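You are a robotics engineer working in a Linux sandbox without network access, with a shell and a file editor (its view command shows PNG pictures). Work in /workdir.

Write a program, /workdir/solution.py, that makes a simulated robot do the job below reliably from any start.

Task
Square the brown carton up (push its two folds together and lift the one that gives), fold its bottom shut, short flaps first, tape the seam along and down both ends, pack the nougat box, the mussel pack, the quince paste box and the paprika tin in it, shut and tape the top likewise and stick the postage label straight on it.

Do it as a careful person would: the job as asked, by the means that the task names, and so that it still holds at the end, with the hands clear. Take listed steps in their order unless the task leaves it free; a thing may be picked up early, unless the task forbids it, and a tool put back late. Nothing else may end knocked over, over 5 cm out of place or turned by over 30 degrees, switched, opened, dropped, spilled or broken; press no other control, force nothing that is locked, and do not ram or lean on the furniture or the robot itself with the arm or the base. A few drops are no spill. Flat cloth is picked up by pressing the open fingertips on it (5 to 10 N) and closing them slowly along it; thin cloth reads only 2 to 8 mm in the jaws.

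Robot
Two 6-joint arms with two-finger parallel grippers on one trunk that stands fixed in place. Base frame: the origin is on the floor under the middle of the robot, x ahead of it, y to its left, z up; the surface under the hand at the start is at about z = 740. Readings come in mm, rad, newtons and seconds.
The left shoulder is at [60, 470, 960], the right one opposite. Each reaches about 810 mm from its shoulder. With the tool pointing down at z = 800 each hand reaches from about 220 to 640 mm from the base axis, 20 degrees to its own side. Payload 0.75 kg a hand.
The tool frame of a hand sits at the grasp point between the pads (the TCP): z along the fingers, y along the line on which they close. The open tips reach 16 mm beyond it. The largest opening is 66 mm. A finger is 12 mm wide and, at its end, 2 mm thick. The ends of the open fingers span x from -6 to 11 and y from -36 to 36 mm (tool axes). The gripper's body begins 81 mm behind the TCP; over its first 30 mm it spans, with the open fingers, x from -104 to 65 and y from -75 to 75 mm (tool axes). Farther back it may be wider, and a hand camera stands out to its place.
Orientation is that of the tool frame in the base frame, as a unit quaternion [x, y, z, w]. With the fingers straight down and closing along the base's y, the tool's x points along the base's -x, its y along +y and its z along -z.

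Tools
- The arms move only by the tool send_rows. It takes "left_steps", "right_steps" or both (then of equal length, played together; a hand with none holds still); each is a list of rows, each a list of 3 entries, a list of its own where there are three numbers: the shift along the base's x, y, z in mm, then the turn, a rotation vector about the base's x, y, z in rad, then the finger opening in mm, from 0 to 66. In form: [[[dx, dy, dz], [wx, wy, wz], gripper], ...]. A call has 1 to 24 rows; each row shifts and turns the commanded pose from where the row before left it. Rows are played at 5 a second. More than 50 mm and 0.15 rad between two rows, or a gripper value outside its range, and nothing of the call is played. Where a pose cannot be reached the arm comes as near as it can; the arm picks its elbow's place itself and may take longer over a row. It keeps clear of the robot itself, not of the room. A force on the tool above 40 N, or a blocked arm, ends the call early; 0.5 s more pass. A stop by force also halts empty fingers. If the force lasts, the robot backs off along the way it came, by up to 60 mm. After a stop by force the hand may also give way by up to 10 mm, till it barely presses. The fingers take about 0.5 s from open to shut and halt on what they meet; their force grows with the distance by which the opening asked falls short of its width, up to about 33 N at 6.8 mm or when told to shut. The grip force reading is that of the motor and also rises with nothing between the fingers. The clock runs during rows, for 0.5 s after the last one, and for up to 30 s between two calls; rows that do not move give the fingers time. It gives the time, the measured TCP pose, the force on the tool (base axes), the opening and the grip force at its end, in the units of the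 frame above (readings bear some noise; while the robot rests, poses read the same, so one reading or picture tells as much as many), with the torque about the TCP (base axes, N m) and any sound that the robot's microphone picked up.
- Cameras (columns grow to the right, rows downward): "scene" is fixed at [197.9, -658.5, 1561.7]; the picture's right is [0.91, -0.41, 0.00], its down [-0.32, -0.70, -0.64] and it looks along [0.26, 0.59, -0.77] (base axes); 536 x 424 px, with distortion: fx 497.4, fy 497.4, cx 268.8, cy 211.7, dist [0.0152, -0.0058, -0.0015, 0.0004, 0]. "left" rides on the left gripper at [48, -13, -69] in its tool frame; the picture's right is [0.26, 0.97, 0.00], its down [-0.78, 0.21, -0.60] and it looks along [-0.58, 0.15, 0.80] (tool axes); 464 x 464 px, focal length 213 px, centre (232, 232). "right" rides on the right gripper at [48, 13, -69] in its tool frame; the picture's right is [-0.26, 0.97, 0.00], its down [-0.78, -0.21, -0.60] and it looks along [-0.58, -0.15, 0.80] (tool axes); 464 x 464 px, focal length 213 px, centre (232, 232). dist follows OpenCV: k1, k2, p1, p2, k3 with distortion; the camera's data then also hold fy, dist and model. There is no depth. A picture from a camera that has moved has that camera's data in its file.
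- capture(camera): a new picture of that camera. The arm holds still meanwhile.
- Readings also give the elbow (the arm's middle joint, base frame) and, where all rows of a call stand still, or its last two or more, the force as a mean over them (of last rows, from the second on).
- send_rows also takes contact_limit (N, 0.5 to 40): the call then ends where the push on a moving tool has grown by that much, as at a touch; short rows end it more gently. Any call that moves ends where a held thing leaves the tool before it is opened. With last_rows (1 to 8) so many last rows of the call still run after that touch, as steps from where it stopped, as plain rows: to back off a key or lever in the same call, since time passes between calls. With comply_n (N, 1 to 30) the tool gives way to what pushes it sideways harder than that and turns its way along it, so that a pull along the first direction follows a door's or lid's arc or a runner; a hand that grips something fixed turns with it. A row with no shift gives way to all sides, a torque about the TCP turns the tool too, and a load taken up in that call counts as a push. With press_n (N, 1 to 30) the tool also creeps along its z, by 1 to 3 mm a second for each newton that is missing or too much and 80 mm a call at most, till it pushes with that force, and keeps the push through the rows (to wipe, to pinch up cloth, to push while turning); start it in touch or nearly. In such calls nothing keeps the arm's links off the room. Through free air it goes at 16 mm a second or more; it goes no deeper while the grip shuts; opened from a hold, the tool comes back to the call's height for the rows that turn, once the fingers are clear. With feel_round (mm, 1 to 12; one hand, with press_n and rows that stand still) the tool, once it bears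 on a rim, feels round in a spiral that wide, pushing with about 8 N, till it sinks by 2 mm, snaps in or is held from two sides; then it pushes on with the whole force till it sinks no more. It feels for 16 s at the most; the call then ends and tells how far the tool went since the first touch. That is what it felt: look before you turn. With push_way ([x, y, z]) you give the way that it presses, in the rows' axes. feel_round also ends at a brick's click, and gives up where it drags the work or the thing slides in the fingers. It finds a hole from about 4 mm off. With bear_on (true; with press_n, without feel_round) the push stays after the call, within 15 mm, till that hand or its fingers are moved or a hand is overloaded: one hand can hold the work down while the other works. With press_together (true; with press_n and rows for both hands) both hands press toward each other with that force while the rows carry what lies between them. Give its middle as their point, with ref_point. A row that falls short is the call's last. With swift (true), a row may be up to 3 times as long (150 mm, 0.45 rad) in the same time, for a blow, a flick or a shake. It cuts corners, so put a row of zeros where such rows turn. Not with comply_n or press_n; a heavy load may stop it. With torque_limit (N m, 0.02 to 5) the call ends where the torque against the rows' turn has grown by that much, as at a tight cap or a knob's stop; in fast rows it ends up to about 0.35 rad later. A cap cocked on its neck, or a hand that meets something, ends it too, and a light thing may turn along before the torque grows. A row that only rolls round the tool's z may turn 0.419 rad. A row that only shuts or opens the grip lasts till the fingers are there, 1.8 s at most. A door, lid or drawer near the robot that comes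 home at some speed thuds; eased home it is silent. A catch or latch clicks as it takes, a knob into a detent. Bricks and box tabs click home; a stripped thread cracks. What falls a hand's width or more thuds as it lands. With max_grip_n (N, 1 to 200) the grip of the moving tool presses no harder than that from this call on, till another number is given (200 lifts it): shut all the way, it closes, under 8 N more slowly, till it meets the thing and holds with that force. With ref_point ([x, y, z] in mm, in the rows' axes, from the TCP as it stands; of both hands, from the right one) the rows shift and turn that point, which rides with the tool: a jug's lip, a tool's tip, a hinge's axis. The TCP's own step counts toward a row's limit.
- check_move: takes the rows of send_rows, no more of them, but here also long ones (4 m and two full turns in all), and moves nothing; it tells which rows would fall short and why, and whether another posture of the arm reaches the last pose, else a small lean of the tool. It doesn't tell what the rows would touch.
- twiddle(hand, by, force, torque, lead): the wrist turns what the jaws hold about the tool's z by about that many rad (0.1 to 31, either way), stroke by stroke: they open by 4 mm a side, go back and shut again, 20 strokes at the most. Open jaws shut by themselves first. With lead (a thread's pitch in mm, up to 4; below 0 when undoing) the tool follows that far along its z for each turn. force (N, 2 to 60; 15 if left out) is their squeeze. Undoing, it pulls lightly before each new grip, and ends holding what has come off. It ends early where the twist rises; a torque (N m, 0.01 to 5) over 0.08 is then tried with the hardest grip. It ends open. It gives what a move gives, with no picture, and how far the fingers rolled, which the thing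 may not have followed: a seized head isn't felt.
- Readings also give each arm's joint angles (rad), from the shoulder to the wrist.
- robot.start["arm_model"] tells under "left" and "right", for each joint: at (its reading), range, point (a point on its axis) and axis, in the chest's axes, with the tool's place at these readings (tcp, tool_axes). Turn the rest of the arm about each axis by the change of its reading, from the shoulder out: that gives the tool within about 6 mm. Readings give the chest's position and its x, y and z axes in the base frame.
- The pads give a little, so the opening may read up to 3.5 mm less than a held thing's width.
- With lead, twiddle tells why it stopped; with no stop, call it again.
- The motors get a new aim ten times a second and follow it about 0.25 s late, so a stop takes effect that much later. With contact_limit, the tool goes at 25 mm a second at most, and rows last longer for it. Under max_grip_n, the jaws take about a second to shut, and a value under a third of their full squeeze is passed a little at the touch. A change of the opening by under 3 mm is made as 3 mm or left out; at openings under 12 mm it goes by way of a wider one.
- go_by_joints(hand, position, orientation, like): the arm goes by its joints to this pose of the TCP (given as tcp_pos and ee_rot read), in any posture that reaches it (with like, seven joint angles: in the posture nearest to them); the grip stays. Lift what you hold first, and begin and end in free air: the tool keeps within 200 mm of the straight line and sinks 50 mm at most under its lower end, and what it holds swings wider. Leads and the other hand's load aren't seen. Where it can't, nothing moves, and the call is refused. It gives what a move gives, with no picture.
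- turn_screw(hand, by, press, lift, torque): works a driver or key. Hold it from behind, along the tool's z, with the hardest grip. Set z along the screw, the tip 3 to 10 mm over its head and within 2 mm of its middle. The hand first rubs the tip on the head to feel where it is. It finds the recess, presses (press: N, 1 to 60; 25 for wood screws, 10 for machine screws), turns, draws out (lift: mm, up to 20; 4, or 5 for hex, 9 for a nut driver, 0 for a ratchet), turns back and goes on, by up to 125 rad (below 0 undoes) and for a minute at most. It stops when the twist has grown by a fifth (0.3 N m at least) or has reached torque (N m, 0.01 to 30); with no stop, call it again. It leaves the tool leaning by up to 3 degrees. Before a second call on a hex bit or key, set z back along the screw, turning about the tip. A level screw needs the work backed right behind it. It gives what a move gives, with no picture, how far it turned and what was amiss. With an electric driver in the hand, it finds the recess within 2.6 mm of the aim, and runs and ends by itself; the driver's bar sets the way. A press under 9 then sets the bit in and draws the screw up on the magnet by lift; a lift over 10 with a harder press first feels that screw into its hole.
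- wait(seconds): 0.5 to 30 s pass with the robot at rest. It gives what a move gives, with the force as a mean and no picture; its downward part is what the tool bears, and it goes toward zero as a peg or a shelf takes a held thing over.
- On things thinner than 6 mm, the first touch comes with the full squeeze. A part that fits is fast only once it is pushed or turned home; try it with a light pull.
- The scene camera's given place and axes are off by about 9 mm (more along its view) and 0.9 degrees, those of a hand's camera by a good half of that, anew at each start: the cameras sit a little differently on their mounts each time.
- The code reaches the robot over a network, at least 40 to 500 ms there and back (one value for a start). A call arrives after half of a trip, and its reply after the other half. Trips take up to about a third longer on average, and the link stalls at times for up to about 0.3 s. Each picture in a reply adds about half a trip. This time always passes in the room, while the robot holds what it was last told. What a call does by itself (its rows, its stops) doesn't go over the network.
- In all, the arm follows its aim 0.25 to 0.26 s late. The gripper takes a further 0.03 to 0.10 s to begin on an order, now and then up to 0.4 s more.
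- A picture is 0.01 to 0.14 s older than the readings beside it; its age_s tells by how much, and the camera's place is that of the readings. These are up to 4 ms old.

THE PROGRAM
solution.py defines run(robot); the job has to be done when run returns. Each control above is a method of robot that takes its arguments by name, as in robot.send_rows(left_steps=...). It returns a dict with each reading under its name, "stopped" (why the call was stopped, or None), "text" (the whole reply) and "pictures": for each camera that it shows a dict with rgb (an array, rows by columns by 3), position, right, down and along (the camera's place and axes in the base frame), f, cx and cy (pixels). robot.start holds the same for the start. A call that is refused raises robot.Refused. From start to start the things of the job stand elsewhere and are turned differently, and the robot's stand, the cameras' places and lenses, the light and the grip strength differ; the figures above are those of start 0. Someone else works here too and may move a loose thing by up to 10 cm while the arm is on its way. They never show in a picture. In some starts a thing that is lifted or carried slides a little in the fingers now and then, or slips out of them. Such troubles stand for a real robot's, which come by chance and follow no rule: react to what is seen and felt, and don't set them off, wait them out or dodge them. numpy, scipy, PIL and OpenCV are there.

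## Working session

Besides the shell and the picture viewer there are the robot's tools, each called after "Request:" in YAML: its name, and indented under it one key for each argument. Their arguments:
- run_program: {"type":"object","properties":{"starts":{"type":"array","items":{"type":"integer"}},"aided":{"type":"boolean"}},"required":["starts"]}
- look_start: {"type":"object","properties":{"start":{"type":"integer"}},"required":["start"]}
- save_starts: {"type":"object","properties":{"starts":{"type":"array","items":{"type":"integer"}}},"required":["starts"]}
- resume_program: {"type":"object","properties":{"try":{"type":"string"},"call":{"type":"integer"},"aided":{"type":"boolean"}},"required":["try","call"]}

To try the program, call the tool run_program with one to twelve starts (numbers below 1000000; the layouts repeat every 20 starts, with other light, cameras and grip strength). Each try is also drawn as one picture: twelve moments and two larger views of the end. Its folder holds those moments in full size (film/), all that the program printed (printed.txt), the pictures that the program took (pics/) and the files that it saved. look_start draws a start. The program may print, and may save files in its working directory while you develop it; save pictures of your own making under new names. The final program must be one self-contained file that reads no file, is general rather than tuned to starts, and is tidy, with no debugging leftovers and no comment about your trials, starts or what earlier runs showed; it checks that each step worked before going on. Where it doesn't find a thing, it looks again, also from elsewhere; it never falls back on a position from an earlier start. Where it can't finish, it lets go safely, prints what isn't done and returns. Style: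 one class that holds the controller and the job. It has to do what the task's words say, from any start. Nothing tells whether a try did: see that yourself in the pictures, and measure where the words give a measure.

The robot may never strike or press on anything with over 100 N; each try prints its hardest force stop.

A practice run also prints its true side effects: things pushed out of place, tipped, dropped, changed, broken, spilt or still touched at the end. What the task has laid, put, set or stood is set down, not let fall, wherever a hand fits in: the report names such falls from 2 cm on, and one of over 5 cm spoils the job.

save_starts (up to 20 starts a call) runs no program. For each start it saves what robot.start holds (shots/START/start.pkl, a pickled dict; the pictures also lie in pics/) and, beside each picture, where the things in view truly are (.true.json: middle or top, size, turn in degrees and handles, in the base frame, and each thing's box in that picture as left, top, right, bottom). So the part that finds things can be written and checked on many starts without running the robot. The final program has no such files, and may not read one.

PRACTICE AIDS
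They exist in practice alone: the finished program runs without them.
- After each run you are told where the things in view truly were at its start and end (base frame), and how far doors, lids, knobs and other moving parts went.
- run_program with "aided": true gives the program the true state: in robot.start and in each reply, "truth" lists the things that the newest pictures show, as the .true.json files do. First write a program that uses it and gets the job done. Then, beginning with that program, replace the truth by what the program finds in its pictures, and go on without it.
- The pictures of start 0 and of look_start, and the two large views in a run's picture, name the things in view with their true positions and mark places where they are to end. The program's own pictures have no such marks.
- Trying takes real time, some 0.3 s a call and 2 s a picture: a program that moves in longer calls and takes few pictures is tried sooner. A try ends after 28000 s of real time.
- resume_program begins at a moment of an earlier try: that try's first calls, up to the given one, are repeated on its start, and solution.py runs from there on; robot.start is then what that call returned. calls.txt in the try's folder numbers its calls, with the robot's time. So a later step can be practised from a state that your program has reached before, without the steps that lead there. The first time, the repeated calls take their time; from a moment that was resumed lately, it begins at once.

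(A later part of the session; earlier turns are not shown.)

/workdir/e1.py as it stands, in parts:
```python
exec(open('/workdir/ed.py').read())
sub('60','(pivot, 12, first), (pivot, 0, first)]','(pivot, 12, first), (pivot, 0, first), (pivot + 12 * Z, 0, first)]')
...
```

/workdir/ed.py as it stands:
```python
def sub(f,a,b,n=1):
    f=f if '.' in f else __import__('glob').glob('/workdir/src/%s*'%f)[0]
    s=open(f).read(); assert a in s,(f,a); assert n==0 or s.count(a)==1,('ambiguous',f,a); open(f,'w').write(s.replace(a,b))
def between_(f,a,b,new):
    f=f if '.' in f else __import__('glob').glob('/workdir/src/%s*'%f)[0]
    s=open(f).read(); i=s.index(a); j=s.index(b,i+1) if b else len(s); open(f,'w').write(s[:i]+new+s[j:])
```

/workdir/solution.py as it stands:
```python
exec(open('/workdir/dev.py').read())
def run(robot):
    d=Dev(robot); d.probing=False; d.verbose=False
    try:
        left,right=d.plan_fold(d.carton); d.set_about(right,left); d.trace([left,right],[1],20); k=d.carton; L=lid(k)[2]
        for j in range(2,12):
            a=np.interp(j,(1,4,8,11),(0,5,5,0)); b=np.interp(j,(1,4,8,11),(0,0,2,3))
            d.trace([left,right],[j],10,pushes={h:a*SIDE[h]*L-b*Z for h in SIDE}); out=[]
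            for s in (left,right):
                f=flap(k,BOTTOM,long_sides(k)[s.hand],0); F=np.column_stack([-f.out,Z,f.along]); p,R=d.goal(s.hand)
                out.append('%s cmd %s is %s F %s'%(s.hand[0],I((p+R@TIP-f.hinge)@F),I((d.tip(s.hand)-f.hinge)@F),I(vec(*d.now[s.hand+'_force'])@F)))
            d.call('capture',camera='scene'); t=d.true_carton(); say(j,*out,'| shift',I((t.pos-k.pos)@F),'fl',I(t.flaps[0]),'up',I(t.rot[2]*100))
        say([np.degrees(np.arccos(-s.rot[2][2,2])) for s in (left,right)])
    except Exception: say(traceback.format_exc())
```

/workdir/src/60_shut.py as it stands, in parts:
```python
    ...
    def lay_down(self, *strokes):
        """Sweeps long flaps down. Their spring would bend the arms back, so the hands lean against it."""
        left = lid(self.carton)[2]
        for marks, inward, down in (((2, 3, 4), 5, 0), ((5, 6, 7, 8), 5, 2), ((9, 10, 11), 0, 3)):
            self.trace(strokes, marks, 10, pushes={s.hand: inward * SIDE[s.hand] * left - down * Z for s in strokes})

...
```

Request:
resume_program:
  try: "149_start271"
  call: 250
  aided: true

```text
start 271: the program ran to its end; ended at 612 s after 29 calls; force stops 0; side effects: carton back bottom is still touched; carton front bottom is still touched; picture: runs/154_start271/film.png
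truly, at the start (base frame, mm): nougat box middle [646.0, 78.0, 759.0], turned 93.0 degrees; brown carton inside top [459.0, -133.0, 816.0], turned -99.0 degrees; mussel pack middle [561.0, 63.0, 762.0], turned 88.0 degrees; quince paste box middle [460.0, 187.0, 766.0], turned 87.0 degrees; paprika tin middle [580.0, 188.0, 781.0], turned 97.0 degrees; postage label middle [446.0, 62.0, 823.0], turned 91.0 degrees; label feeder middle [420.0, 61.0, 785.0], turned 91.0 degrees; brown carton left bottom flap middle [425.0, -94.0, 748.0], turned to 0.0 degrees (shut 90.0, open 0.0); brown carton front bottom flap middle [416.0, -126.0, 742.0], turned to 0.0 degrees (shut 90.0, open 0.0); brown carton back bottom flap middle [393.0, -269.0, 751.0], turned to 0.0 degrees (shut 90.0, open 0.0); brown carton left wall middle [506.0, -108.0, 748.0], turned to 2.0 degrees (shut 90.0, open 0.0); brown carton back wall middle [477.0, -283.0, 751.0], turned to 178.0 degrees (shut 90.0, open 0.0)
truly, at the end (base frame, mm): brown carton middle [381.0, -235.0, 861.0], turned -32.0 degrees; nougat box middle [646.0, 83.0, 759.0], turned 93.0 degrees; brown carton inside top [420.0, -172.0, 904.0], turned -32.0 degrees; mussel pack middle [562.0, 67.0, 762.0], turned 88.0 degrees; quince paste box middle [459.0, 190.0, 766.0], turned 87.0 degrees; paprika tin middle [579.0, 192.0, 781.0], turned 97.0 degrees; postage label middle [447.0, 65.0, 823.0], turned 91.0 degrees; brown carton back bottom flap middle [445.0, -144.0, 909.0], turned to 90.4 degrees (shut 90.0, open 0.0); brown carton front bottom flap middle [400.0, -204.0, 909.0], turned to 90.4 degrees (shut 90.0, open 0.0); brown carton back wall middle [465.0, -113.0, 861.0], turned to 92.7 degrees (shut 90.0, open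 0.0); brown carton left bottom flap middle [363.0, -138.0, 905.0], turned to 91.4 degrees (shut 90.0, open 0.0); brown carton right bottom flap middle [483.0, -210.0, 905.0], turned to 91.6 degrees (shut 90.0, open 0.0); brown carton left wall middle [332.0, -117.0, 861.0], turned to 87.3 degrees (shut 90.0, open 0.0); brown carton right wall middle [513.0, -231.0, 861.0], turned to 87.3 degrees (shut 90.0, open 0.0); brown carton back top flap middle [465.0, -113.0, 776.0], turned to 0.9 degrees (shut 90.0, open 0.0); brown carton left top flap middle [332.0, -117.0, 780.0], turned to -1.2 degrees (shut 90.0, open 0.0)
truly, parts that move: brown carton left bottom flap turns from 90 (shut) to 0 (open) degrees: 0 at the start, 0 to 91.5 on the way, 91.4 at the end; brown carton front bottom flap turns from 90 (shut) to 0 (open) degrees: 0 at the start, 0 to 90.4 on the way, 90.4 at the end; brown carton back bottom flap turns from 90 (shut) to 0 (open) degrees: 0 at the start, -1.4 to 90.4 on the way, 90.4 at the end; brown carton left wall turns from 90 (shut) to 0 (open) degrees: 2 at the start, 2 to 87.4 on the way, 87.3 at the end; brown carton back wall turns from 90 (shut) to 0 (open) degrees: 178 at the start, 92.6 to 178 on the way, 92.7 at the end; brown carton right bottom flap turns from 90 (shut) to 0 (open) degrees: 91.6 at the start, 91.6 to 91.6 on the way, 91.6 at the end; brown carton right wall turns from 90 (shut) to 0 (open) degrees: 87.4 at the start, 87.3 to 87.4 on the way, 87.3 at the end; brown carton front top flap turns from 90 (shut) to 0 (open) degrees: 0.1 at the start, 0.1 to 1.9 on the way, 0.4 at the end
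```

```bash
cd /workdir; cat runs/154*/log.txt | cut -c1-220 | tail -12
```

```text
         true    c 430 -178 859 yaw -31.6 up 0 -100 0 th 87 fl 1 92 -1 92 | 0 -0 1 -1  err -1 -0 0 0.5
2 l cmd -10 52 -0 is -8 49 -1 F -5 0 20 r cmd -6 52 -0 is -5 52 -0 F -11 -1 -4 | shift 1 0 0 fl 3 92 2 91 up 0 -100 -1
3 l cmd 1 52 -0 is -2 51 -2 F -9 1 20 r cmd 4 52 0 is 5 53 -0 F -13 -1 -4 | shift 3 -0 -1 fl 11 92 9 91 up 0 -100 0
4 l cmd 11 50 0 is 5 52 -2 F -11 2 19 r cmd 14 50 -0 is 15 52 -0 F -15 1 -4 | shift 3 -0 -1 fl 21 92 16 91 up 0 -100 0
5 l cmd 19 48 -0 is 10 49 -4 F -12 3 18 r cmd 23 46 0 is 24 48 0 F -15 3 -3 | shift 2 -0 -1 fl 32 92 20 91 up -0 -100 -0
6 l cmd 27 44 -0 is 17 46 -5 F -12 4 20 r cmd 31 40 0 is 32 41 0 F -15 1 -3 | shift 1 -0 -1 fl 42 92 30 91 up 0 -100 0
7 l cmd 34 38 -0 is 24 41 -5 F -12 5 16 r cmd 37 34 -0 is 38 36 1 F -15 3 -3 | shift 1 -0 -1 fl 50 92 39 91 up 0 -100 0
8 l cmd 40 32 -0 is 30 36 -5 F -13 6 16 r cmd 42 28 -0 is 43 29 1 F -13 5 -3 | shift 2 -0 -1 fl 60 92 50 91 up -0 -100 -0
9 l cmd 44 25 -0 is 35 28 -5 F -9 7 5 r cmd 46 21 -0 is 47 22 1 F -12 6 -3 | shift 2 -0 -1 fl 69 92 62 91 up -0 -100 -0
10 l cmd 48 16 -0 is 48 21 -1 F -6 7 12 r cmd 49 14 0 is 51 16 1 F -3 7 2 | shift 3 -0 -1 fl 78 92 75 91 up 0 -100 0
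11 l cmd 50 3 -0 is 50 6 0 F 0 8 -5 r cmd 50 2 -0 is 52 4 0 F 2 10 2 | shift 3 -0 -1 fl 90 92 90 91 up 0 -100 0
[np.float64(68.0), np.float64(45.0)]
```

```bash
cd /workdir && cat > /tmp/e.py <<'E'
exec(open('/workdir/ed.py').read())
sub('60','(((2, 3, 4), 5, 0), ((5, 6, 7, 8), 5, 2), ((9, 10, 11), 0, 3))','(((2, 3, 4), 6, 0), ((5, 6, 7, 8), 6, 2), ((9, 10, 11), 0, 3))')
E
python3 /tmp/e.py; python3 build.py solution.py; cat dryall.sh; (./dryall.sh 11 16 > /tmp/dry.txt 2>&1 &) ; cat src/00_head.py src/12_vision.py src/90_job.py src/35_handling.py
```

```text
#!/bin/bash
export OMP_NUM_THREADS=1 OPENBLAS_NUM_THREADS=1
cd /workdir; echo ${@:-$(seq 0 19)} | tr ' ' '\n' | xargs -P2 -I{} sh -c 'timeout 400 python3 dry.py {} > v/dry{}.txt 2>&1'
for n in ${@:-$(seq 0 19)}; do echo "$n: $(grep -h 'GAVE UP\|Error\|^end' v/dry$n.txt | cut -c1-150 | tr '\n' ' ') | $(grep -h '  place' v/dry$n.txt | awk '{printf "%s,%s,%s:%s  ",$2,$3,$4,$6}')"; done
"""Squares up a flat carton, shuts and tapes its bottom, packs it, seals it and labels it.

Lengths are in mm and poses are true poses in the base frame: the joint readings plus
offsets that the program finds from its own pictures.
"""
import itertools
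from contextlib import suppress
from types import SimpleNamespace as Record

import cv2
import numpy as np
from scipy.sparse.csgraph import dijkstra
from scipy.spatial.transform import Rotation

X, Y, Z = np.eye(3)
SIDE = {"left": -1.0, "right": 1.0}
OTHER = {"left": "right", "right": "left"}
CAMERAS = ("left", "right", "scene")
TABLE = 740.0

# The arms.
LOW = np.array([-3.054, -1.815, 0.035, -3.054, -1.832, -3.054])
HIGH = np.array([3.054, 1.221, 3.106, 3.054, 2.199, 3.054])
UPPER_ARM, ELBOW_BEND, FOREARM, HAND = np.hypot(300, 60), np.arctan2(60, 300), 300.0, 199.7
STIFFNESS = np.array([200.0, 300.0, 300.0, 100.0, 100.0, 30.0])
JOINT_COST = np.array([1.5, 1.5, 1.2, 0.6, 0.7, 0.5])
TIP = np.array([0.0, 0.0, 16.0])
# The balls (x, y, z, radius) round a hand that the robot keeps clear of its own body.
SHELL = np.array([(0, 0, -32, 49), (0, 45, -80, 31), (0, -45, -80, 31), (-85, 0, -112, 28), (42, 0, -86, 22),
                  (0, 0, -150, 25), (0, 0, -200, 25)], float)
OPEN = 66.0
ANCHOR = 24.0  # the force with which one hand holds the carton down while the other tapes it

# The first look round: where each hand's camera goes, the spot of the table it looks at, and its roll.
SURVEY = {"left": [(350, 0, 1000, 450, 200, 0), (300, 400, 1050, 400, 150, -30), (300, 0, 1000, 400, -200, -30),
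                   (330, 100, 1120, 560, 0, 0), (380, 50, 1000, 400, -150, 150), (350, 50, 1000, 400, 200, 150),
                   (380, 220, 1120, 450, 100, 120), (500, 350, 1000, 450, 200, 30), (250, 100, 1000, 450, 200, 90),
                   (330, 250, 1150, 480, 150, 0)],
          "right": [(350, 0, 1000, 450, -200, 0), (400, -150, 1000, 500, 50, 30), (350, -100, 1000, 400, 100, 150),
                    (350, -150, 1000, 500, 0, -120), (250, -350, 1000, 450, -450, 120),
                    (500, -400, 1050, 400, -200, -90), (480, -300, 1000, 400, -500, -90),
                    (250, -600, 1050, 450, -500, 30), (330, -450, 1130, 500, -400, -60), (330, -200, 1130, 520, -200, 0)]}

# The carton: its inner size, its flaps and its board. Walls go front, right, back, left; ends go bottom, top.
LENGTH, WIDTH, FLAP, BOARD = 210.0, 145.0, 73.0, 3.7
FRONT, RIGHT, BACK, LEFT = range(4)
BOTTOM, TOP = range(2)
HINGE = (48.5, 45.0, 48.5, 45.0)
HALF_LONG, HALF_WIDE = LENGTH / 2 + BOARD, WIDTH / 2 + BOARD
LIKELY, SURE = 0.26, 0.33  # how well its edges show where the carton is taken to be

# The other things: sizes, and the tones (with their spread) that they show against white.
GOODS = {"nougat box": ((135, 52, 22), "cream"), "mussel pack": ((100, 56, 28), "blue"),
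         "quince paste box": ((70, 50, 36), "yellow"), "paprika tin": ((48, 38, 66), "red")}
SLOTS = {"nougat box": (-63, 0), "mussel pack": (65, 0), "quince paste box": (0, 28), "paprika tin": (0, -40)}
LABEL, FEEDER, BOARDS, TRAY = (114, 76), (118, 120, 75), ("goods", "gun"), 8.0
GUN_GRIP, GUN_WIDTH, ROLLER = np.array([-52.0, -18.0, -9.0]), 21.7, np.array([141.5, -50.5, 0.0])
COLOURS = {"wood": ((-0.37, 0.25, 0.33), (0.4, 0.06, 0.08)), "card": ((-0.24, 0.16, 0.32), (0.4, 0.04, 0.07)),
           "white": ((0.1, 0, 0), (0.3, 0.04, 0.05)), "cream": ((0, 0.055, 0.11), (0.4, 0.055, 0.065)),
           "blue": ((-0.65, -0.43, -0.4), (0.6, 0.25, 0.22)), "yellow": ((-0.1, 0.11, 1.1), (0.5, 0.12, 0.45)),
           "red": ((-0.8, 0.98, 0.28), (0.6, 0.33, 0.35)), "orange": ((-0.5, 0.37, 0.72), (0.5, 0.12, 0.25)),
           "slate": ((-0.85, -0.05, -0.09), (0.4, 0.07, 0.09))}

def project(view, points):
    local = (points - view.pos) @ view.rot
    return view.centre + view.focal * local[..., :2] / np.maximum(local[..., 2:], 1e-3)


def sights(view, pixels):
    """The directions in which pixels look, in the camera's own axes."""
    return unit(np.insert((pixels - view.centre) / view.focal, 2, 1.0, axis=-1))


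def sample(image, pixels):
    """An image's values at any array of pixel places; zero outside it."""
    flat = np.clip(pixels, -5, 5000).astype(np.float32).reshape(-1, 2)
    rows = np.resize(flat, (len(flat) // 1000 + 1, 1000, 2))
    values = cv2.remap(image, rows, None, cv2.INTER_LINEAR)
    return values.reshape((-1,) + image.shape[2:])[:len(flat)].reshape(pixels.shape[:-1] + image.shape[2:])


def plane(xs, ys, z):
    """Points of a level plane, with x along the rows and y along the columns."""
    return np.stack(np.meshgrid(xs, ys, [z], indexing="ij"), -1)[:, :, 0].astype(float)


def open_sight(view, centres, radii):
    """1 where the picture is clear of some balls, else 0."""
    height, width = view.rgb.shape[:2]
    ways = sights(view, plane(np.arange(1.5, width, 4), np.arange(1.5, height, 4), 0)[..., :2]) @ view.rot.T
    to = centres - view.pos
    outside = norm(to) > radii + 5
    to, radii = to[outside], radii[outside]
    clear = (ways @ to.T < np.sqrt(norm(to) ** 2 - radii ** 2)).all(-1).T
    clear = cv2.resize(clear.astype(np.float32), (width, height), interpolation=cv2.INTER_NEAREST)
    return cv2.erode(clear, np.ones((7, 7)), borderValue=0)


def features(view, step=1.25):
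    """Keypoints of a picture, found where it is laid out flat on the table: pixels, places, descriptors."""
    points = plane(np.arange(100, 1000, step), np.arange(-900, 650, step), TABLE + 20)
    pixels = project(view, points)
    grey = sample(cv2.cvtColor(view.rgb, cv2.COLOR_RGB2GRAY), pixels)
    steep = (view.pos - points)[..., 2] > 0.45 * norm(view.pos - points)
    mask = cv2.erode((steep & (sample(view.clear, pixels) > 0.99)).astype(np.uint8), np.ones((9, 9)))
    sift = cv2.SIFT_create(1500, contrastThreshold=0.02)
    keys = {key.pt: cv2.KeyPoint(*key.pt, key.size, 0, key.response, key.octave) for key in sift.detect(grey, mask)}
    keys, descriptors = sift.compute(grey, [key for key in keys.values() if key.size < 14])
    if len(keys) < 2:
        return Record(pixels=np.zeros((0, 2)), places=np.zeros((0, 3)), descriptors=np.zeros((0, 128)))
    places = points[0, 0] + step * np.array([(key.pt[1] - 0.25, key.pt[0] - 0.25, 0) for key in keys])
    return Record(pixels=project(view, places), places=places, descriptors=unit(np.sqrt(descriptors)))


def matches(views):
    """Pairs of sights that seem to show the same spot: the two views' numbers and the two directions."""
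    found, pairs = [features(view) for view in views], []
    for (i, a), (j, b) in itertools.combinations(enumerate(found), 2):
        if min(len(a.places), len(b.places)) < 2:
            continue
        far = np.sqrt(np.maximum(2 - 2 * a.descriptors @ b.descriptors.T, 0))
        far[norm(a.places[:, None] - b.places) > 200] = 2
        best, (first, second) = far.argmin(1), np.partition(far, 1, axis=1)[:, :2].T
        good = np.flatnonzero((first < 0.8 * second) & (first < 0.5) & (far.argmin(0)[best] == np.arange(len(best))))
        pairs += [(i, j, sights(views[i], a.pixels[k]), sights(views[j], b.pixels[best[k]]))
                  for k in good[np.argsort(first[good])[:60]]]
    return [np.array(column) for column in zip(*pairs)]


def misses(pos, rot, pairs):
    """The angles (rad) by which pairs of sights miss each other."""
    i, j, a, b = pairs
    a, b, base = np.einsum("nij,nj->ni", rot[i], a), np.einsum("nij,nj->ni", rot[j], b), pos[j] - pos[i]
    return (np.cross(a, b) * base).sum(-1) / np.hypot(norm(np.cross(a, base)), norm(np.cross(b, base)))


def true_camera(view, error):
    """A camera's place, given the errors of its arm's six joints and the shift and turn of its mount."""
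    pos, rot = view.mount[0] + error[6:9], turn(error[9:]) @ view.mount[1]
    if view.camera == "scene":
        return pos, rot
    tool_pos, tool_rot = forward(view.camera, view.joints + error[:6])
    return tool_pos + tool_rot @ pos, tool_rot @ rot


def calibrate(views, pairs):
    """The errors of the cameras that make matching sights meet."""
    usual = np.array([[0.04] * 6 + [5.0] * 3 + [0.006] * 3] * 2 + [[0.0] * 6 + [7.0] * 3 + [0.015] * 3])

    def errors(x):
        return dict(zip(CAMERAS, x.reshape(3, 12) * usual))

    def miss_at(x):
        return misses(*map(np.array, zip(*[true_camera(view, errors(x)[view.camera]) for view in views])), pairs)

    x = np.zeros(36)
    for scale in np.repeat([0.05, 0.025, 0.012, 0.006, 0.003, 0.002, 0.002], 2):
        miss = miss_at(x)
        weight = 1 / (1 + (miss / scale) ** 2) / max(scale, 0.004)
        slope = np.array([(miss_at(x + 1e-3 * step) - miss) / 1e-3 * weight for step in np.eye(36)])
        x = x - np.linalg.solve(slope @ slope.T + np.eye(36), slope @ (miss * weight) + x)
    return errors(x)


def tones(rgb):
    """Brightness, red against green and green against blue, all as logarithms."""
    r, g, b = np.moveaxis(np.log(rgb.astype(np.float32) + 10), -1, 0)
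    return np.stack([(r + 2 * g + b) / 4, r - g, g - b], -1)


def colour_cast(views):
    """The tones of white in some pictures of one camera, and the gain that gives the table's wood its usual depth."""
    tone = np.concatenate([tones(view.rgb)[view.clear > 0][::7] for view in views])
    bright = tone[tone[:, 0] > np.percentile(tone[:, 0], 60)]
    white = np.median(bright[bright[:, 2] < np.percentile(bright[:, 2], 15) + 0.06], 0)
    wood = (tone - white)[(np.abs(tone - white - COLOURS["wood"][0])[:, 1:] < 0.18).all(-1), 1:]
    return white.astype(np.float32), np.float32(sum(COLOURS["wood"][0][1:]) / np.median(wood, 0).sum())
    # ------------------------------------------------------------------ the job

    def steps(self):
        return {"looking over the table": self.survey,
                "squaring the carton up": self.square_up,
                "shutting and taping its bottom": lambda: self.shut(BOTTOM),
                "turning it over": self.turn_over,
                "packing it": self.pack,
                "shutting and taping its top": lambda: self.shut(TOP),
                "sticking the label on": self.stick_label}

    def persist(self, step):
        """Carries out a step of the job; from a dead end, it is taken up anew after a fresh look."""
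        for tries_left in (2, 1, 0):
            try:
                return step()
            except self.troubles as trouble:
                if not tries_left or self.carton is None:
                    raise
                print(f"Looking afresh, as {trouble}.")
                self.recover(self.carton)

    def work(self):
        steps = self.steps()
        try:
            for name in list(steps):
                self.persist(steps[name])
                del steps[name]
        except self.troubles as trouble:
            print(f"Stopped, as {trouble}. Not done: {', '.join(steps)}.")
        self.free_hands()
        for hand in SIDE:
            with suppress(*self.troubles):
                self.rest(hand)


def run(robot):
    Packer(robot).work()
    # ------------------------------------------------------------------ taking things and letting go
    # A stroke that takes a thing begins: over it, close to it, at it, lifted a little, lifted clear.

    def approach(self, name, plan):
        """Brings a hand close to a thing, with a last look on the way; gives the stroke that plan made for it."""
        just_found = False
        for _ in range(4):
            stroke = plan()
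            self.begin(stroke, busy=self.pushing())
            moved = self.spot(name, [self.snapshot(stroke.hand)])
            if moved is None and not just_found:
                self.find_again(name)
                just_found = True
            elif moved is None or moved < 15:
                stroke, before = plan(), stroke
                if stroke.hand == before.hand and np.abs(stroke.q[0] - before.q[0]).max() < 0.6:
                    self.trace([stroke], [1])
                    self.settle(stroke.hand, tolerance=1.5)
                    return stroke
        raise RuntimeError(f"the {name} cannot be got at")

    def set_about(self, *strokes):
        """Takes hands to the starts of strokes at the carton, and makes sure that it has stayed where it was."""
        self.begin(*strokes)
        self.settle(*(stroke.hand for stroke in strokes))
        self.check_carton([self.snapshot(camera) for camera in CAMERAS])

    def knead(self, stroke, mark, gap, step=8.0):
        """Goes on to a waypoint while the fingers close on a flap that slides between them."""
        for _ in range(3):
            try:
                self.trace([stroke], [mark], step, grips={"right": gap})
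                return
            except RuntimeError as stop:
                if "left the tool" not in str(stop):
                    raise

    def pinch_flap(self):
        self.set_grip("right", 0, max_grip_n=200)
        if not 0.8 < self.gap("right") < 8:
            self.set_grip("right", 36)
            raise RuntimeError("the flap was missed")

    def grasp(self, name, stroke, width, force, balls):
        """Goes on to a thing, grips it and lifts it."""
        hand = stroke.hand
        self.missed.append(stroke.rot[2])
        self.trace([stroke], [2], 10)
        if (stroke.pos[2] - self.pose(hand)[0]) @ unit(stroke.pos[2] - stroke.pos[1]) > 9:
            raise RuntimeError(f"the fingers did not get round the {name}")
        self.settle(hand)
        self.set_grip(hand, 0, 8, max_grip_n=force)
        if abs(self.gap(hand) - width) > 4.5:
            self.set_grip(hand, stroke.opening)
            raise RuntimeError(f"the {name} was missed")
        self.held[hand], self.load[hand], self.missed = name, balls, []
        if name != "gun" or name not in self.homes:
            self.homes[name] = stroke, self.things[name]
        self.world = {key: b for key, b in self.world.items() if not key.startswith(name)}
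        self.trace([stroke], [3], 6)
        self.trace([stroke], [4], 15)

    def let_go(self, hand, opening):
        self.set_grip(hand, opening, 4)
        self.unload(hand)

    def unload(self, hand):
        self.load[hand], self.point[hand] = np.zeros((0, 4)), TIP
        return self.held.pop(hand)

    def put_back(self, hand):
        """Sets what a hand holds down where it was taken from; the gun, where it lay at first."""
        name = self.held[hand]
        stroke, thing = self.homes[name]
        self.travel(hand, stroke.q[4], pace=0.7)
        self.trace([stroke], [3])
        self.settle(hand)
        self.glide({hand: [(stroke.pos[2] - 3 * Z, stroke.rot[2])]}, 6)
        self.let_go(hand, stroke.opening)
        self.note(name, thing.shape, thing.place)
        self.trace([stroke], [1, 0])

    def withdraw(self, hand):
        """Stops a hand pushing or pinching, and backs it off by the freest way."""
        if self.push[hand].any():
            self.press({hand: np.zeros(3)}, 2)
        if hand not in self.held:
            self.point[hand] = TIP
        if hand not in self.held and self.gap(hand) > 1.5 and self.grip[hand] < OPEN:
            self.set_grip(hand, min(self.gap(hand) + 25, OPEN))
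        pos, rot = self.goal(hand)
        if self.clearance(hand, self.joints(hand)) > 30:
            return
        back = -rot[:, 2]
        ways = unit(np.array([Z, back, Z + back, Z + 2 * back * [1, 1, 0], 3 * Z + back]))
        q = inverse(hand, pos + ways[:, None] * np.linspace(5, 70, 14)[:, None], np.broadcast_to(rot, (5, 14, 3, 3)),
                    self.aim[hand][4] + self.offset[hand][4] < 0)
        room = self.clearance(hand, np.nan_to_num(q))
        merit = np.where(np.isnan(q).any((1, 2)), -np.inf, (room + 4 * np.minimum(room, 0)).mean(-1) + 6 * ways[:, 2])
        self.shift(hand, 70 * ways[np.argmax(merit)], step=15)

    def free_hands(self):
        """Gets both hands clear and empty; gives the things that have slipped from them, and where."""
        for hand in self.held:
            with suppress(*self.troubles):
                self.set_grip(hand, 0, 8)
        lost = [(self.tip(hand), self.unload(hand)) for hand in self.emptied()]
        for step in (self.withdraw, self.withdraw, self.put_back):
            for hand in ("right", "left"):
                if step == self.withdraw or hand in self.held:
                    with suppress(*self.troubles):
                        step(hand)
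        return lost

    def dare(self, stuck):
        """Where no way was found, the plans from then on accept a little less room."""
        self.daring = min(self.daring + 3 * stuck, 9)

    def recover(self, before):
        """Frees the hands and looks how things stand."""
        for point, name in self.free_hands():
            self.find_again(name, point)
        self.see_anyhow(before)

    def attempt(self, step, *arguments):
        """Tries a step, and recovers where it fails."""
        before, readings = self.carton, self.now
        try:
            step(*arguments)
        except self.troubles as trouble:
            print(f"{step.__name__}: {trouble}")
            self.dare(self.now is readings or "cannot get there" in str(trouble))
            self.recover(before)
```

```bash
cd /workdir && cat src/70_pack.py src/80_label.py src/40_places.py
```

```text
    # ------------------------------------------------------------------ packing

    def plan_spread(self, carton):
        """Each hand bends a long flap outward, so that a hand fits in."""
        strokes = []
        for hand, index in long_sides(carton).items():
            inward, start = SIDE[hand] * lid(carton)[2], np.clip(carton.flaps[TOP, index], -30, 25)
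            rot, tilt, _, roll = tool_options([15, 22, 30, 38, 46], heading(inward) + np.arange(-75, 76, 15))
            across = np.degrees(np.arctan2(rot[..., 2] @ inward, -rot[:, 2, 2]))
            pos = [on_flap(flap(carton, TOP, index, angle), -1, rot)
                   for angle in np.r_[start + 15, start + 15, np.linspace(start, -95, 7)]]
            pos = [pos[0] + 50 * Z, *pos[1:], pos[-1] + 60 * Z - 15 * inward, pos[-1] + 110 * Z]
            cost = np.where(across < 39, (tilt + across) / 20 + 2 * (roll == 0), np.inf)
            strokes.append(self.choose(hand, np.stack(pos, 1), rot[:, None], cost, 12, 0, opening=0,
                                       ignore=(f"carton flap {TOP}{index}",), beside=strokes and strokes[0]))
        return strokes

    def spread(self):
        strokes = self.plan_spread(self.carton)
        self.set_about(*strokes)
        self.trace(strokes, [1], 20)
        self.trace(strokes, range(2, 9), 10)
        self.call("wait", seconds=3)
        self.believe(folded(self.carton, TOP, {FRONT: -52, BACK: -52}))
        self.trace(strokes, [9, 10], 15)
        self.see_carton(loose=[TOP])

    def size_of(self, name):
        return 2 * self.things[name].shape.boxes[0].half

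    def laid(self, name, place):
        """A thing as it would lie flat at a place."""
        return Record(shape=solid(self.size_of(name), GOODS[name][1]), place=place)

    def plan_move(self, hand, name, thing, grips, there=None, turning=None, heights=()):
        """Takes a thing as it lies by one of some grips, and sets it down there, turned so, from some heights."""
        path = [(there + (turning @ grips.held_pos[..., None])[..., 0] + height, turning @ grips.held_rot) for height in heights]
        if thing:
            lying = spin(Z, thing.place[3]) @ thing.shape.boxes[0].rot
            path = [(thing.place[:3] + grips.pos @ lying.T + z * Z, lying @ grips.rot) for z in (85, 25, 0, 15, 70)] + path
        width = self.size_of(name)[1]
        cost = grips.cost + sum(1.5 * (norm(rotvec(path[2][1] @ rot.T)) < 0.15) for rot in self.missed)
        stroke = self.choose(hand, *stacked(path), cost, 12, -4, leap=[4] * (len(path) > 5),
                             opening=min(width + 10, OPEN), touch=(name, "table", "board", f"carton flap {BOTTOM}"))
        return changed(stroke, grip=picked(grips, stroke.index), opening=min(width + 22, OPEN))

    def plan_pack(self, carton, name, hand, thing=None):
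        """Things at the ends go in leaning about their inner lower edge, to keep the hand off the short flaps."""
        (_, ahead, left), size, way = lid(carton), self.size_of(name), np.sign(SLOTS[name][0])
        grips = box_grips(size, [-16, -8, 0, 8, 16], [-16, -8, 0, 8, 16])
        i, lean, yaw = grid(np.arange(len(grips.pos)), [12, 16, 20, 24] if way else [0], [0, 180])
        leaning, half = spin(left, -way * lean), way * size[1] / 2 * ahead
        return self.plan_move(hand, name, thing, changed(picked(grips, i), cost=grips.cost[i] + lean / 8),
                              self.slot(carton, name)[:3] - half + leaning @ half,
                              leaning @ spin(Z, heading(left) + yaw),
                              [z * Z - way * inward * ahead for z, inward in ((195, 8), (110, 8), (30, 4), (0, 0))])

    def plan_relay(self, hand, name, spot=None):
        """Takes a thing however it can be reached, to set it down at a spot."""
        size, thing = self.size_of(name), self.things[name]
        grips = box_grips(size, np.arange(-48, 49, 12), vec(-0.2, 0, 0.2) * size[0], np.arange(-20, 21, 10), [-16, 0, 16])
        if spot is None:
            return self.plan_move(hand, name, thing, grips)
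        i, yaw = grid(np.arange(len(grips.pos)), [0, 180])
        return self.plan_move(hand, name, thing, picked(grips, i), spot[:3], spin(Z, spot[3] + yaw), np.outer([70, 35, 12, -3], Z))

    def slot(self, carton, name):
        """The place for a thing in the carton: its own, or where that is too small for it, on top of what is there."""
        (_, ahead, left), size = lid(carton), self.size_of(name)
        along, aside = SLOTS[name]
        aside = np.sign(aside) * min(abs(aside), (WIDTH - size[0]) / 2 - 4)
        place = vec(*(carton.pos + along * ahead + aside * left)[:2], self.table + 2 * BOARD, heading(left))
        footprint = placed(plane(*np.outer(size[:2], np.linspace(-0.46, 0.46, 7)), 10).reshape(-1, 3), place)
        for b in self.inside.values():
            if box_distance(b, (footprint - carton.pos) @ carton.rot).min() < 0 and not along:
                return vec(*(carton.pos + np.clip(carton.rot @ b.centre @ left, -30, 30) * left)[:2],
                           place[2] + 2 * b.half[2], place[3])
        return place

    def meeting_spots(self):
        """Spots of the table where the left hand could leave a thing for the right one, and how bad each is."""
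        points = plane(np.arange(max(self.table_edge + 45, 240), 560, 15), np.arange(-260, 260, 15), self.table).reshape(-1, 3)
        bad = sum(np.maximum(norm((points - shoulder(hand))[:, :2]) - reach, 0) / 15
                  for hand, reach in (("left", 610), ("right", 560)))
        for height, wanted in ((20, 80), (70, 80), (110, 110), (150, 110)):
            room = [box_distance(b, points + height * Z) for name, b in self.world.items()
                    if not name.startswith(("table", "board"))]
            bad = bad + np.maximum(wanted - np.min(room, 0), 0) / 15
        rim = np.abs(self.on_board(points))
        return points, bad + np.maximum(35 - rim, 0) / 3

    def best_spot(self, name, points, bad, strain):
        """The place of least strain where a thing lies flat and free at one of the less bad points, or None."""
        edges = self.laid(name, None).shape.edges[:, :3]
        i, yaw = grid(np.argsort(bad)[:200], np.arange(0, 180, 15))
        places = np.column_stack([points[i], yaw])
        within = self.on_board(placed(edges, places))
        places[:, 2] += TRAY * (within.min(-1) > 0)
        good = ((within.min(-1) > 0) | (within.max(-1) < -8)) & (self.room_for(placed(edges, places) + 20 * Z) > 17)
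        found = []
        for count, place in enumerate(places[good][np.argsort((bad[i] + 2 * self.rng.random(len(i)))[good])][:200]):
            if count > 25 and found:
                break
            with suppress(RuntimeError):
                found.append((strain(place), count, place))
        return min(found)[2] if found else None

    def meeting_spot(self, hand, name):
        """The place where a hand best leaves a thing for the right one to pack, or None."""
        return self.best_spot(name, *self.meeting_spots(), lambda place: (
            self.plan_pack(self.carton, name, "right", self.laid(name, place)).strain + self.plan_relay(hand, name, place).strain))

    def parking_spot(self, hand, name, due):
        """A place on the board where a thing is well away from the one that is due, or None."""
        points = self.meeting_spots()[0]
        points = points[self.on_board(points) > 20]
        return self.best_spot(name, points, -norm(points - self.things[due].place[:3]) / 20,
                              lambda place: self.plan_relay(hand, name, place).strain)

    def move_good(self, name, plan, place):
        stroke, size = self.approach(name, plan), self.size_of(name)
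        hand, grip = stroke.hand, stroke.grip
        self.grasp(name, stroke, size[1], 15, fill(box((size[2] / 2 * Z - grip.held_pos) @ grip.held_rot, size, grip.held_rot.T), 12))
        self.travel(hand, stroke.q[5], pace=0.8)
        for j, step in ((6, 20), (7, 12)):
            self.trace([stroke], [j], step)
            self.settle(hand)
        self.trace([stroke], [8], 6)
        self.let_go(hand, min(size[1] + 10, OPEN))
        self.note(name, **vars(self.laid(name, place)))
        self.trace([stroke], [7, 6, 5], 15)
        if self.spot(name, [self.snapshot(hand)]) is None:
            self.find_again(name)

    def easiest(self, plan):
        """The stroke of the hand that can best carry out a plan, or None."""
        strokes = []
        for hand in SIDE:
            with suppress(RuntimeError):
                strokes.append(plan(hand))
        return min(strokes, key=lambda stroke: stroke.strain, default=None)

    def relay(self, name, find_spot):
        """Moves a thing to a spot outside the carton; tells whether there was a way to."""
        taking = self.easiest(lambda hand: self.plan_relay(hand, name))
        spot = find_spot(taking.hand, name) if taking else None
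        if spot is not None:
            self.move_good(name, lambda: self.plan_relay(taking.hand, name, spot), spot)
        return spot is not None

    def pack_next(self):
        """Takes a thing to the carton, or to where the hand that reaches into the carton can take it.

        The things for the carton's ends go in first; one that is not yet due is moved only to make way.
        What has fallen on other things comes before them.
        """
        waiting = sorted((name for name in GOODS if name not in self.inside),
                         key=lambda name: self.things[name].place[2] < self.table + TRAY + 6)
        due = [name for name in waiting if SLOTS[name][0]] or waiting[:1]
        for name in due:
            def plan(hand):
                return self.plan_pack(self.carton, name, hand, self.things[name])

            packing = self.easiest(plan)
            if (not packing or (packing.strain > 12 and name not in self.passed)) and self.relay(name, self.meeting_spot):
                self.passed.add(name)
                return
            if packing:
                self.move_good(name, lambda: plan(packing.hand), self.slot(self.carton, name))
                self.see_carton(loose=[TOP], hands=[packing.hand])
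                return
        others = set(waiting) - self.parked - {due[0]}
        for name in sorted(others, key=lambda other: norm(self.things[other].place[:2] - self.things[due[0]].place[:2])):
            if self.relay(name, lambda hand, name: self.parking_spot(hand, name, due[0])):
                self.parked.add(name)
                return
        raise RuntimeError(f"no hand can take the {due[0]}")

    def pack(self):
        def whole_plan(carton):
            strokes = [self.plan_pack(carton, name, "right") for name in list(GOODS)[:2]]
            return strokes + [Record(strain=2 * self.meeting_spots()[1].min())]

        for _ in range(3):
            if self.carton.flaps[TOP, [FRONT, BACK]].max() > -30:
                self.bring(self.plan_spread, self.carry, (380, -150, -20))
                self.attempt(self.spread)
        if not self.inside:
            self.bring(whole_plan, self.carry, (380, -280, -10), (35, 70, 15))
        for _ in range(24):
            self.attempt(self.pack_next)
            for name in GOODS:
                if name not in self.inside and self.within(self.things[name].place):
                    b, carton = self.world.pop(name), self.carton
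                    self.inside[name] = box((b.centre - carton.pos) @ carton.rot, 2 * b.half, carton.rot.T @ b.rot)
            self.imagine(self.carton)
            if len(self.inside) == len(GOODS):
                return
        raise RuntimeError("not all things are in the carton")
    # ------------------------------------------------------------------ labelling

    def plan_label(self, carton):
        """Pinches a corner of the label's free end and lays it lengthwise on a long flap.

        The opposite corner hangs lowest and stays where it touches, so the hand starts nearer to that corner's place.
        A label that is taken from the side swings round a little, so the hand is turned the other way.
        """
        (top, ahead, left), place = lid(carton), self.things["label"].place
        azimuth, roll, yaw, along, steeper = grid(np.outer([-1, 1], np.arange(25, 76, 10)), [0, 180], [0, 180],
                                                  [-32, -16, 0, 16, 32], [0, 7, 14])
        taking, laying = (frame(tilted(65 - part * steeper, azimuth), y=Z) @ spin(Z, roll) for part in (0, 1))
        side, back = np.outer(-np.sign(azimuth), Y), -unit(taking[..., 2] * [1, 1, 0])
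        corner = (13 - LABEL[0] / 2) * X + (LABEL[1] / 2 - 15) * side
        path = [(placed(corner - taking @ TIP + off, place), spin(Z, place[3]) @ taking) for off in
                (60 * back + 35 * Z, 32 * back + 3 * Z, 3 * Z, 25 * Z + 6 * X, 130 * Z + 40 * X)]
        turning = spin(Z, heading(ahead) + yaw + azimuth / 28)
        middle = top + (turning @ (31 * side + np.outer(along, X))[..., None])[..., 0]
        offs = [z * Z + part * (24 * X - 16 * side)
                for z, part in ((120, 1), (85, 1), (65, 1), (45, 0.6), (25, 0.25), (10, 0.06), (0, 0))]
        path += [(middle + 3 * Z + (turning @ (corner - laying @ TIP + off)[..., None])[..., 0], turning @ laying)
                 for off in offs + [35 * back + 2 * Z, 65 * back + 60 * Z]]
        cost = (75 - np.abs(azimuth)) / 10 + np.abs(along) / 12 + steeper / 4
        stroke = self.easiest(lambda hand: self.choose(hand, *stacked(path), cost, 8, -5, leap=[4], opening=20,
                                                       ignore=("label",), touch=("carton",)))
        if not stroke:
            raise RuntimeError("no hand can take the label to the carton")
        return changed(stroke, opening=26, place=vec(*middle[stroke.index], heading(ahead) + yaw[stroke.index]))

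    def lay_label(self):
        stroke = self.approach("label", lambda: self.plan_label(self.carton))
        self.check_carton([self.snapshot(camera) for camera in CAMERAS])
        hand, (place, rot) = stroke.hand, (self.things["label"].place, stroke.rot[2])
        hanging = box((place[:3] - 35 * Z - stroke.pos[2]) @ rot, (90, LABEL[1], 70), rot.T @ spin(Z, place[3]))
        self.grasp("label", stroke, 0, 200, fill(hanging, 20))
        self.travel(hand, stroke.q[5], pace=0.4)
        self.settle(hand)
        self.trace([stroke], range(6, 12), 6)
        self.let_go(hand, 12)
        self.trace([stroke], [12], 5)
        self.trace([stroke], [13])
        self.things["label"] = Record(shape=label_shape("card"), place=stroke.place)
        self.see_carton()
        self.find_again("label")

    def plan_dab(self):
        """A fingertip presses the label down spot by spot, from its middle outward."""
        place = self.things["label"].place
        marks = [(x, y, z) for x in (0, 24, 48, -24, -48) for y in (0, -28, 28) for z in (12, 0)]
        points = placed(np.array([(0, 0, 70)] + marks + [(0, 0, 70)], float), place)
        rot, tilt, _, _ = tool_options([10, 25, 40], place[3] + vec(-90, 90))
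        pos = np.stack([touching(point, Z, rot) for point in points], 1)
        return self.choose("right", pos, rot[:, None], tilt / 20, opening=0, touch=("carton", "label"))

    def dab(self):
        stroke = self.plan_dab()
        self.begin(stroke)
        for j in range(1, len(stroke.pos) - 1, 2):
            self.trace([stroke], [j])
            self.trace([stroke], [j + 1], 6, pushes={"right": -4 * Z})
            self.trace([stroke], [j], pushes={"right": np.zeros(3)})
        self.trace([stroke], [-1])
        self.see_carton()
        self.find_again("label")

    def labelled(self):
        off = np.abs((self.things["label"].place[:3] - self.carton.pos) @ self.carton.rot[:, ::2])
        return (off < (HALF_LONG, HALF_WIDE)).all()

    def stick_label(self):
        for _ in range(4):
            if not self.labelled():
                self.bring(lambda carton: [self.plan_label(carton)], self.drag, (370, -130, -10), (35, 60, 15), 5)
                self.attempt(self.lay_label)
        if not self.labelled():
            raise RuntimeError("the label is not on the carton")
        self.attempt(self.dab)
        if abs(wrap(self.things["label"].place[3] - heading(lid(self.carton)[1]), 180)) > 8:
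            raise RuntimeError("the label sits askew")
    # ------------------------------------------------------------------ finding room for the carton

    def room_for(self, points):
        """How far sets of points stay from the other things, and from hanging too far over the table's edge."""
        room = np.where(points[..., 2] < self.table + 15, points[..., 0] - self.table_edge + 40, 100)
        for name, b in self.world.items():
            if not name.startswith(("carton", "table")):
                room = np.minimum(room, box_distance(b, points))
        return room.min(-1)

    def strain(self, plan, carton):
        """How hard it would be to carry out a plan with the carton there."""
        room = self.room_for(carton_points(carton))
        self.imagine(carton)
        try:
            return sum(stroke.strain for stroke in plan(carton)) + 0.2 * max(25 - room, 0) if room > -3 else np.inf
        except RuntimeError:
            return np.inf
        finally:
            self.imagine(self.carton)

    def best_place(self, plan, usual, spread):
        """The carton at the place (x, y, yaw) that suits a plan best, here or about the usual one, and the strain there."""
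        points = carton_points(put_at(self.carton, 0, 0, 0))
        here = vec(*self.carton.pos[:2], usual[2] + wrap(heading(self.carton.rot[:, 0]) - usual[2], 180))
        best, least, spread = here, self.strain(plan, self.carton), vec(*spread)
        for turn_of_search in range(18):
            wide = np.isinf(least) or not turn_of_search
            places = self.rng.normal(size=(900, 3)) * spread * np.linspace(0, 1, 900)[:, None] ** 0.25
            places = places * (1 + turn_of_search % 3 // 2) + [usual, usual, here] * 300 if wide else places + best
            room = self.room_for(placed(points, np.insert(places, 2, 0, axis=1)))
            for place in places[room > 3][:40 if wide else 16]:
                strain = self.strain(plan, put_at(self.carton, *place))
                if strain < least:
                    best, least = place, strain
            self.dare(np.isinf(least) and turn_of_search > 5)
            spread = spread * (1 if np.isinf(least) else 0.6)
            if spread[1] < 8:
                break
        if np.isinf(least):
            raise RuntimeError("there is no room to work on the carton")
        return best, least

    def bring(self, plan, move, usual, spread=(35, 60, 10), slack=2.5):
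        """Moves the carton until it stands well for a plan."""
        place, least = self.best_place(plan, usual, spread)
        for attempt in range(7):
            if self.strain(plan, self.carton) < least + slack + attempt:
                return
            self.attempt(move, put_at(self.carton, *place))

    def reach_toward(self, plan, target):
        """Plans to move the carton to a target, or else as near as it can go; gives where to, and the strokes."""
        def to_go(carton):
            return norm(carton.pos - target.pos) + 150 * norm(rotvec(carton.rot @ target.rot.T))

        def room(carton):
            return min(self.room_for(carton_points(on_the_way(self.carton, carton, part))) for part in (0.25, 0.5, 0.75, 1))

        stops = [on_the_way(self.carton, target, part) for part in (1, 0.75, 0.5, 0.3)]
        stops += [put_at(stop, *vec(*stop.pos[:2], heading(stop.rot[:, 0])) + self.rng.normal(size=3) * (25, 25, 5))
                  for stop in stops * 12]
        least = min(room(self.carton), 2) - 2
        for there in sorted(stops, key=to_go):
            if to_go(there) < 0.85 * to_go(self.carton) and room(there) > least:
                with suppress(RuntimeError):
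                    return there, plan(self.carton, there)
        raise RuntimeError("the carton cannot be moved there")

    def plan_drag(self, carton, target, hands=SIDE):
        """A fingertip of each hand presses on top of the carton; the right one alone can shift it, but not turn it."""
        strokes, tops = [], [top_spots(on_the_way(carton, target, part)) for part in (0, 0, 0, 1 / 3, 2 / 3, 1, 1)]
        off = tops[0] - tops[0].mean(0)
        cost = (norm(off).max() - norm(off)) / 60 if len(hands) > 1 else norm(off)
        for hand in hands:
            rot, tilt, _, _ = tool_options([5, 18, 28, 37, 46], heading(carton.pos - shoulder(hand)) + np.arange(-80, 81, 20))
            i, k = grid(np.arange(len(rot)), np.arange(len(off)))
            pos = np.stack([touching(top[k] + z * Z, Z, rot[i]) for top, z in zip(tops, (50, 8, 0, 0, 0, 0, 60))], 1)
            strokes.append(self.choose(hand, pos, rot[i, None], tilt[i] / 15 + cost[k], 15, opening=0,
                                       touch=("table", "carton", "board"), beside=strokes and strokes[0]))
            taken = off[k[strokes[-1].index]]
            cost = np.where(norm(off - taken) > 100, norm(off + taken) / 50, np.inf)
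        return strokes

    def drag(self, target):
        """Slides the flat or the shut carton over the table under the fingertips.

        The left fingers lean far and hold poorly, so step by step the carton is turned about them and then shifted.
        """
        try:
            there, strokes = self.reach_toward(self.plan_drag, target)
        except RuntimeError:
            there, strokes = self.reach_toward(lambda *ends: self.plan_drag(*ends, ["right"]),
                                               changed(target, rot=self.carton.rot))
        hands = [stroke.hand for stroke in strokes]
        self.set_about(*strokes)
        self.trace(strokes, [1])
        self.settle(*hands)
        self.trace(strokes, [2], 3, pushes=dict.fromkeys(hands, -(11 if self.inside else 5) * Z))
        self.glide({s.hand: [(s.pos[j] + strokes[0].pos[i] - strokes[0].pos[j], s.rot[j]) for j in (3, 4, 5) for i in (j - 1, j)]
                    for s in strokes}, 8)
        self.believe(there)
        self.press(dict.fromkeys(hands, np.zeros(3)), 2)
        self.trace(strokes, [6])
        if there.angle < 20:
            self.see_anyhow(there)
        else:
            self.see_carton()

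    def plan_carry(self, carton, target):
        end, poses, costs = upper_end(carton), [], []
        side, skew, roll = grid([-40, -20, 0, 20, 40], [-45, -30, -15, 0, 15, 30, 45], [0, 180])
        for index in (FRONT, BACK):
            path = []
            for part, lift, back in ((0, 0, 40), (0, 0, 0), (0, 6, 0), (0.33, 6, 0), (0.67, 6, 0), (1, 6, 0), (1, 0, 0),
                                     (1, 0, 45)):
                f = flap(on_the_way(carton, target, part), end, index)
                rot = astride(f, skew, roll)
                pos = f.hinge + f.way * (FLAP - 12) + f.out * BOARD / 2 + np.outer(side, f.along)
                path.append((pos + lift * Z - back * rot[..., 2], rot))
            poses.append(stacked(path))
            costs.append(crowding("right", *path[1], carton) + np.abs(skew) / 30 + np.abs(side) / 30)
        pos, rot = map(np.concatenate, zip(*poses))
        return self.choose("right", pos, rot, np.concatenate(costs), opening=36, ignore=("carton",))

    def carry(self, target):
        """Moves the open carton by one of its long flaps."""
        there, stroke = self.reach_toward(self.plan_carry, target)
        self.set_about(stroke)
        self.trace([stroke], [1], 15)
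        self.pinch_flap()
        self.trace([stroke], range(2, 7), 15)
        self.believe(there)
        self.set_grip("right", 36)
        self.trace([stroke], [7])
        self.see_carton(loose=[upper_end(there)], shear=10 * (there.flaps[BOTTOM].max() < 60))
```

```bash
cd /workdir && sleep 75; cat /tmp/dry.txt; python3 -c "import ast;ast.parse(open('solution.py').read())"; python3 -m pyflakes solution.py 2>&1 | head; grep -n "open(\|truth\|print(" solution.py; cp solution.py old/solution_155.py; cp -r src old/src_155; nproc
```

```text
python3.13: No module named pyflakes
1672:            print(f"{step.__name__}: {trouble}")
1815:    def plan_open(self, flat):
1889:        flat, strokes = self.carton, self.plan_open(self.carton)
2027:            return self.plan_open(flat) + [self.way_to_stand(pushed_on(self.opened(flat, 44.0), -10), [(100, -8)])]
2664:                print(f"Looking afresh, as {trouble}.")
2674:            print(f"Stopped, as {trouble}. Not done: {', '.join(steps)}.")
2
```

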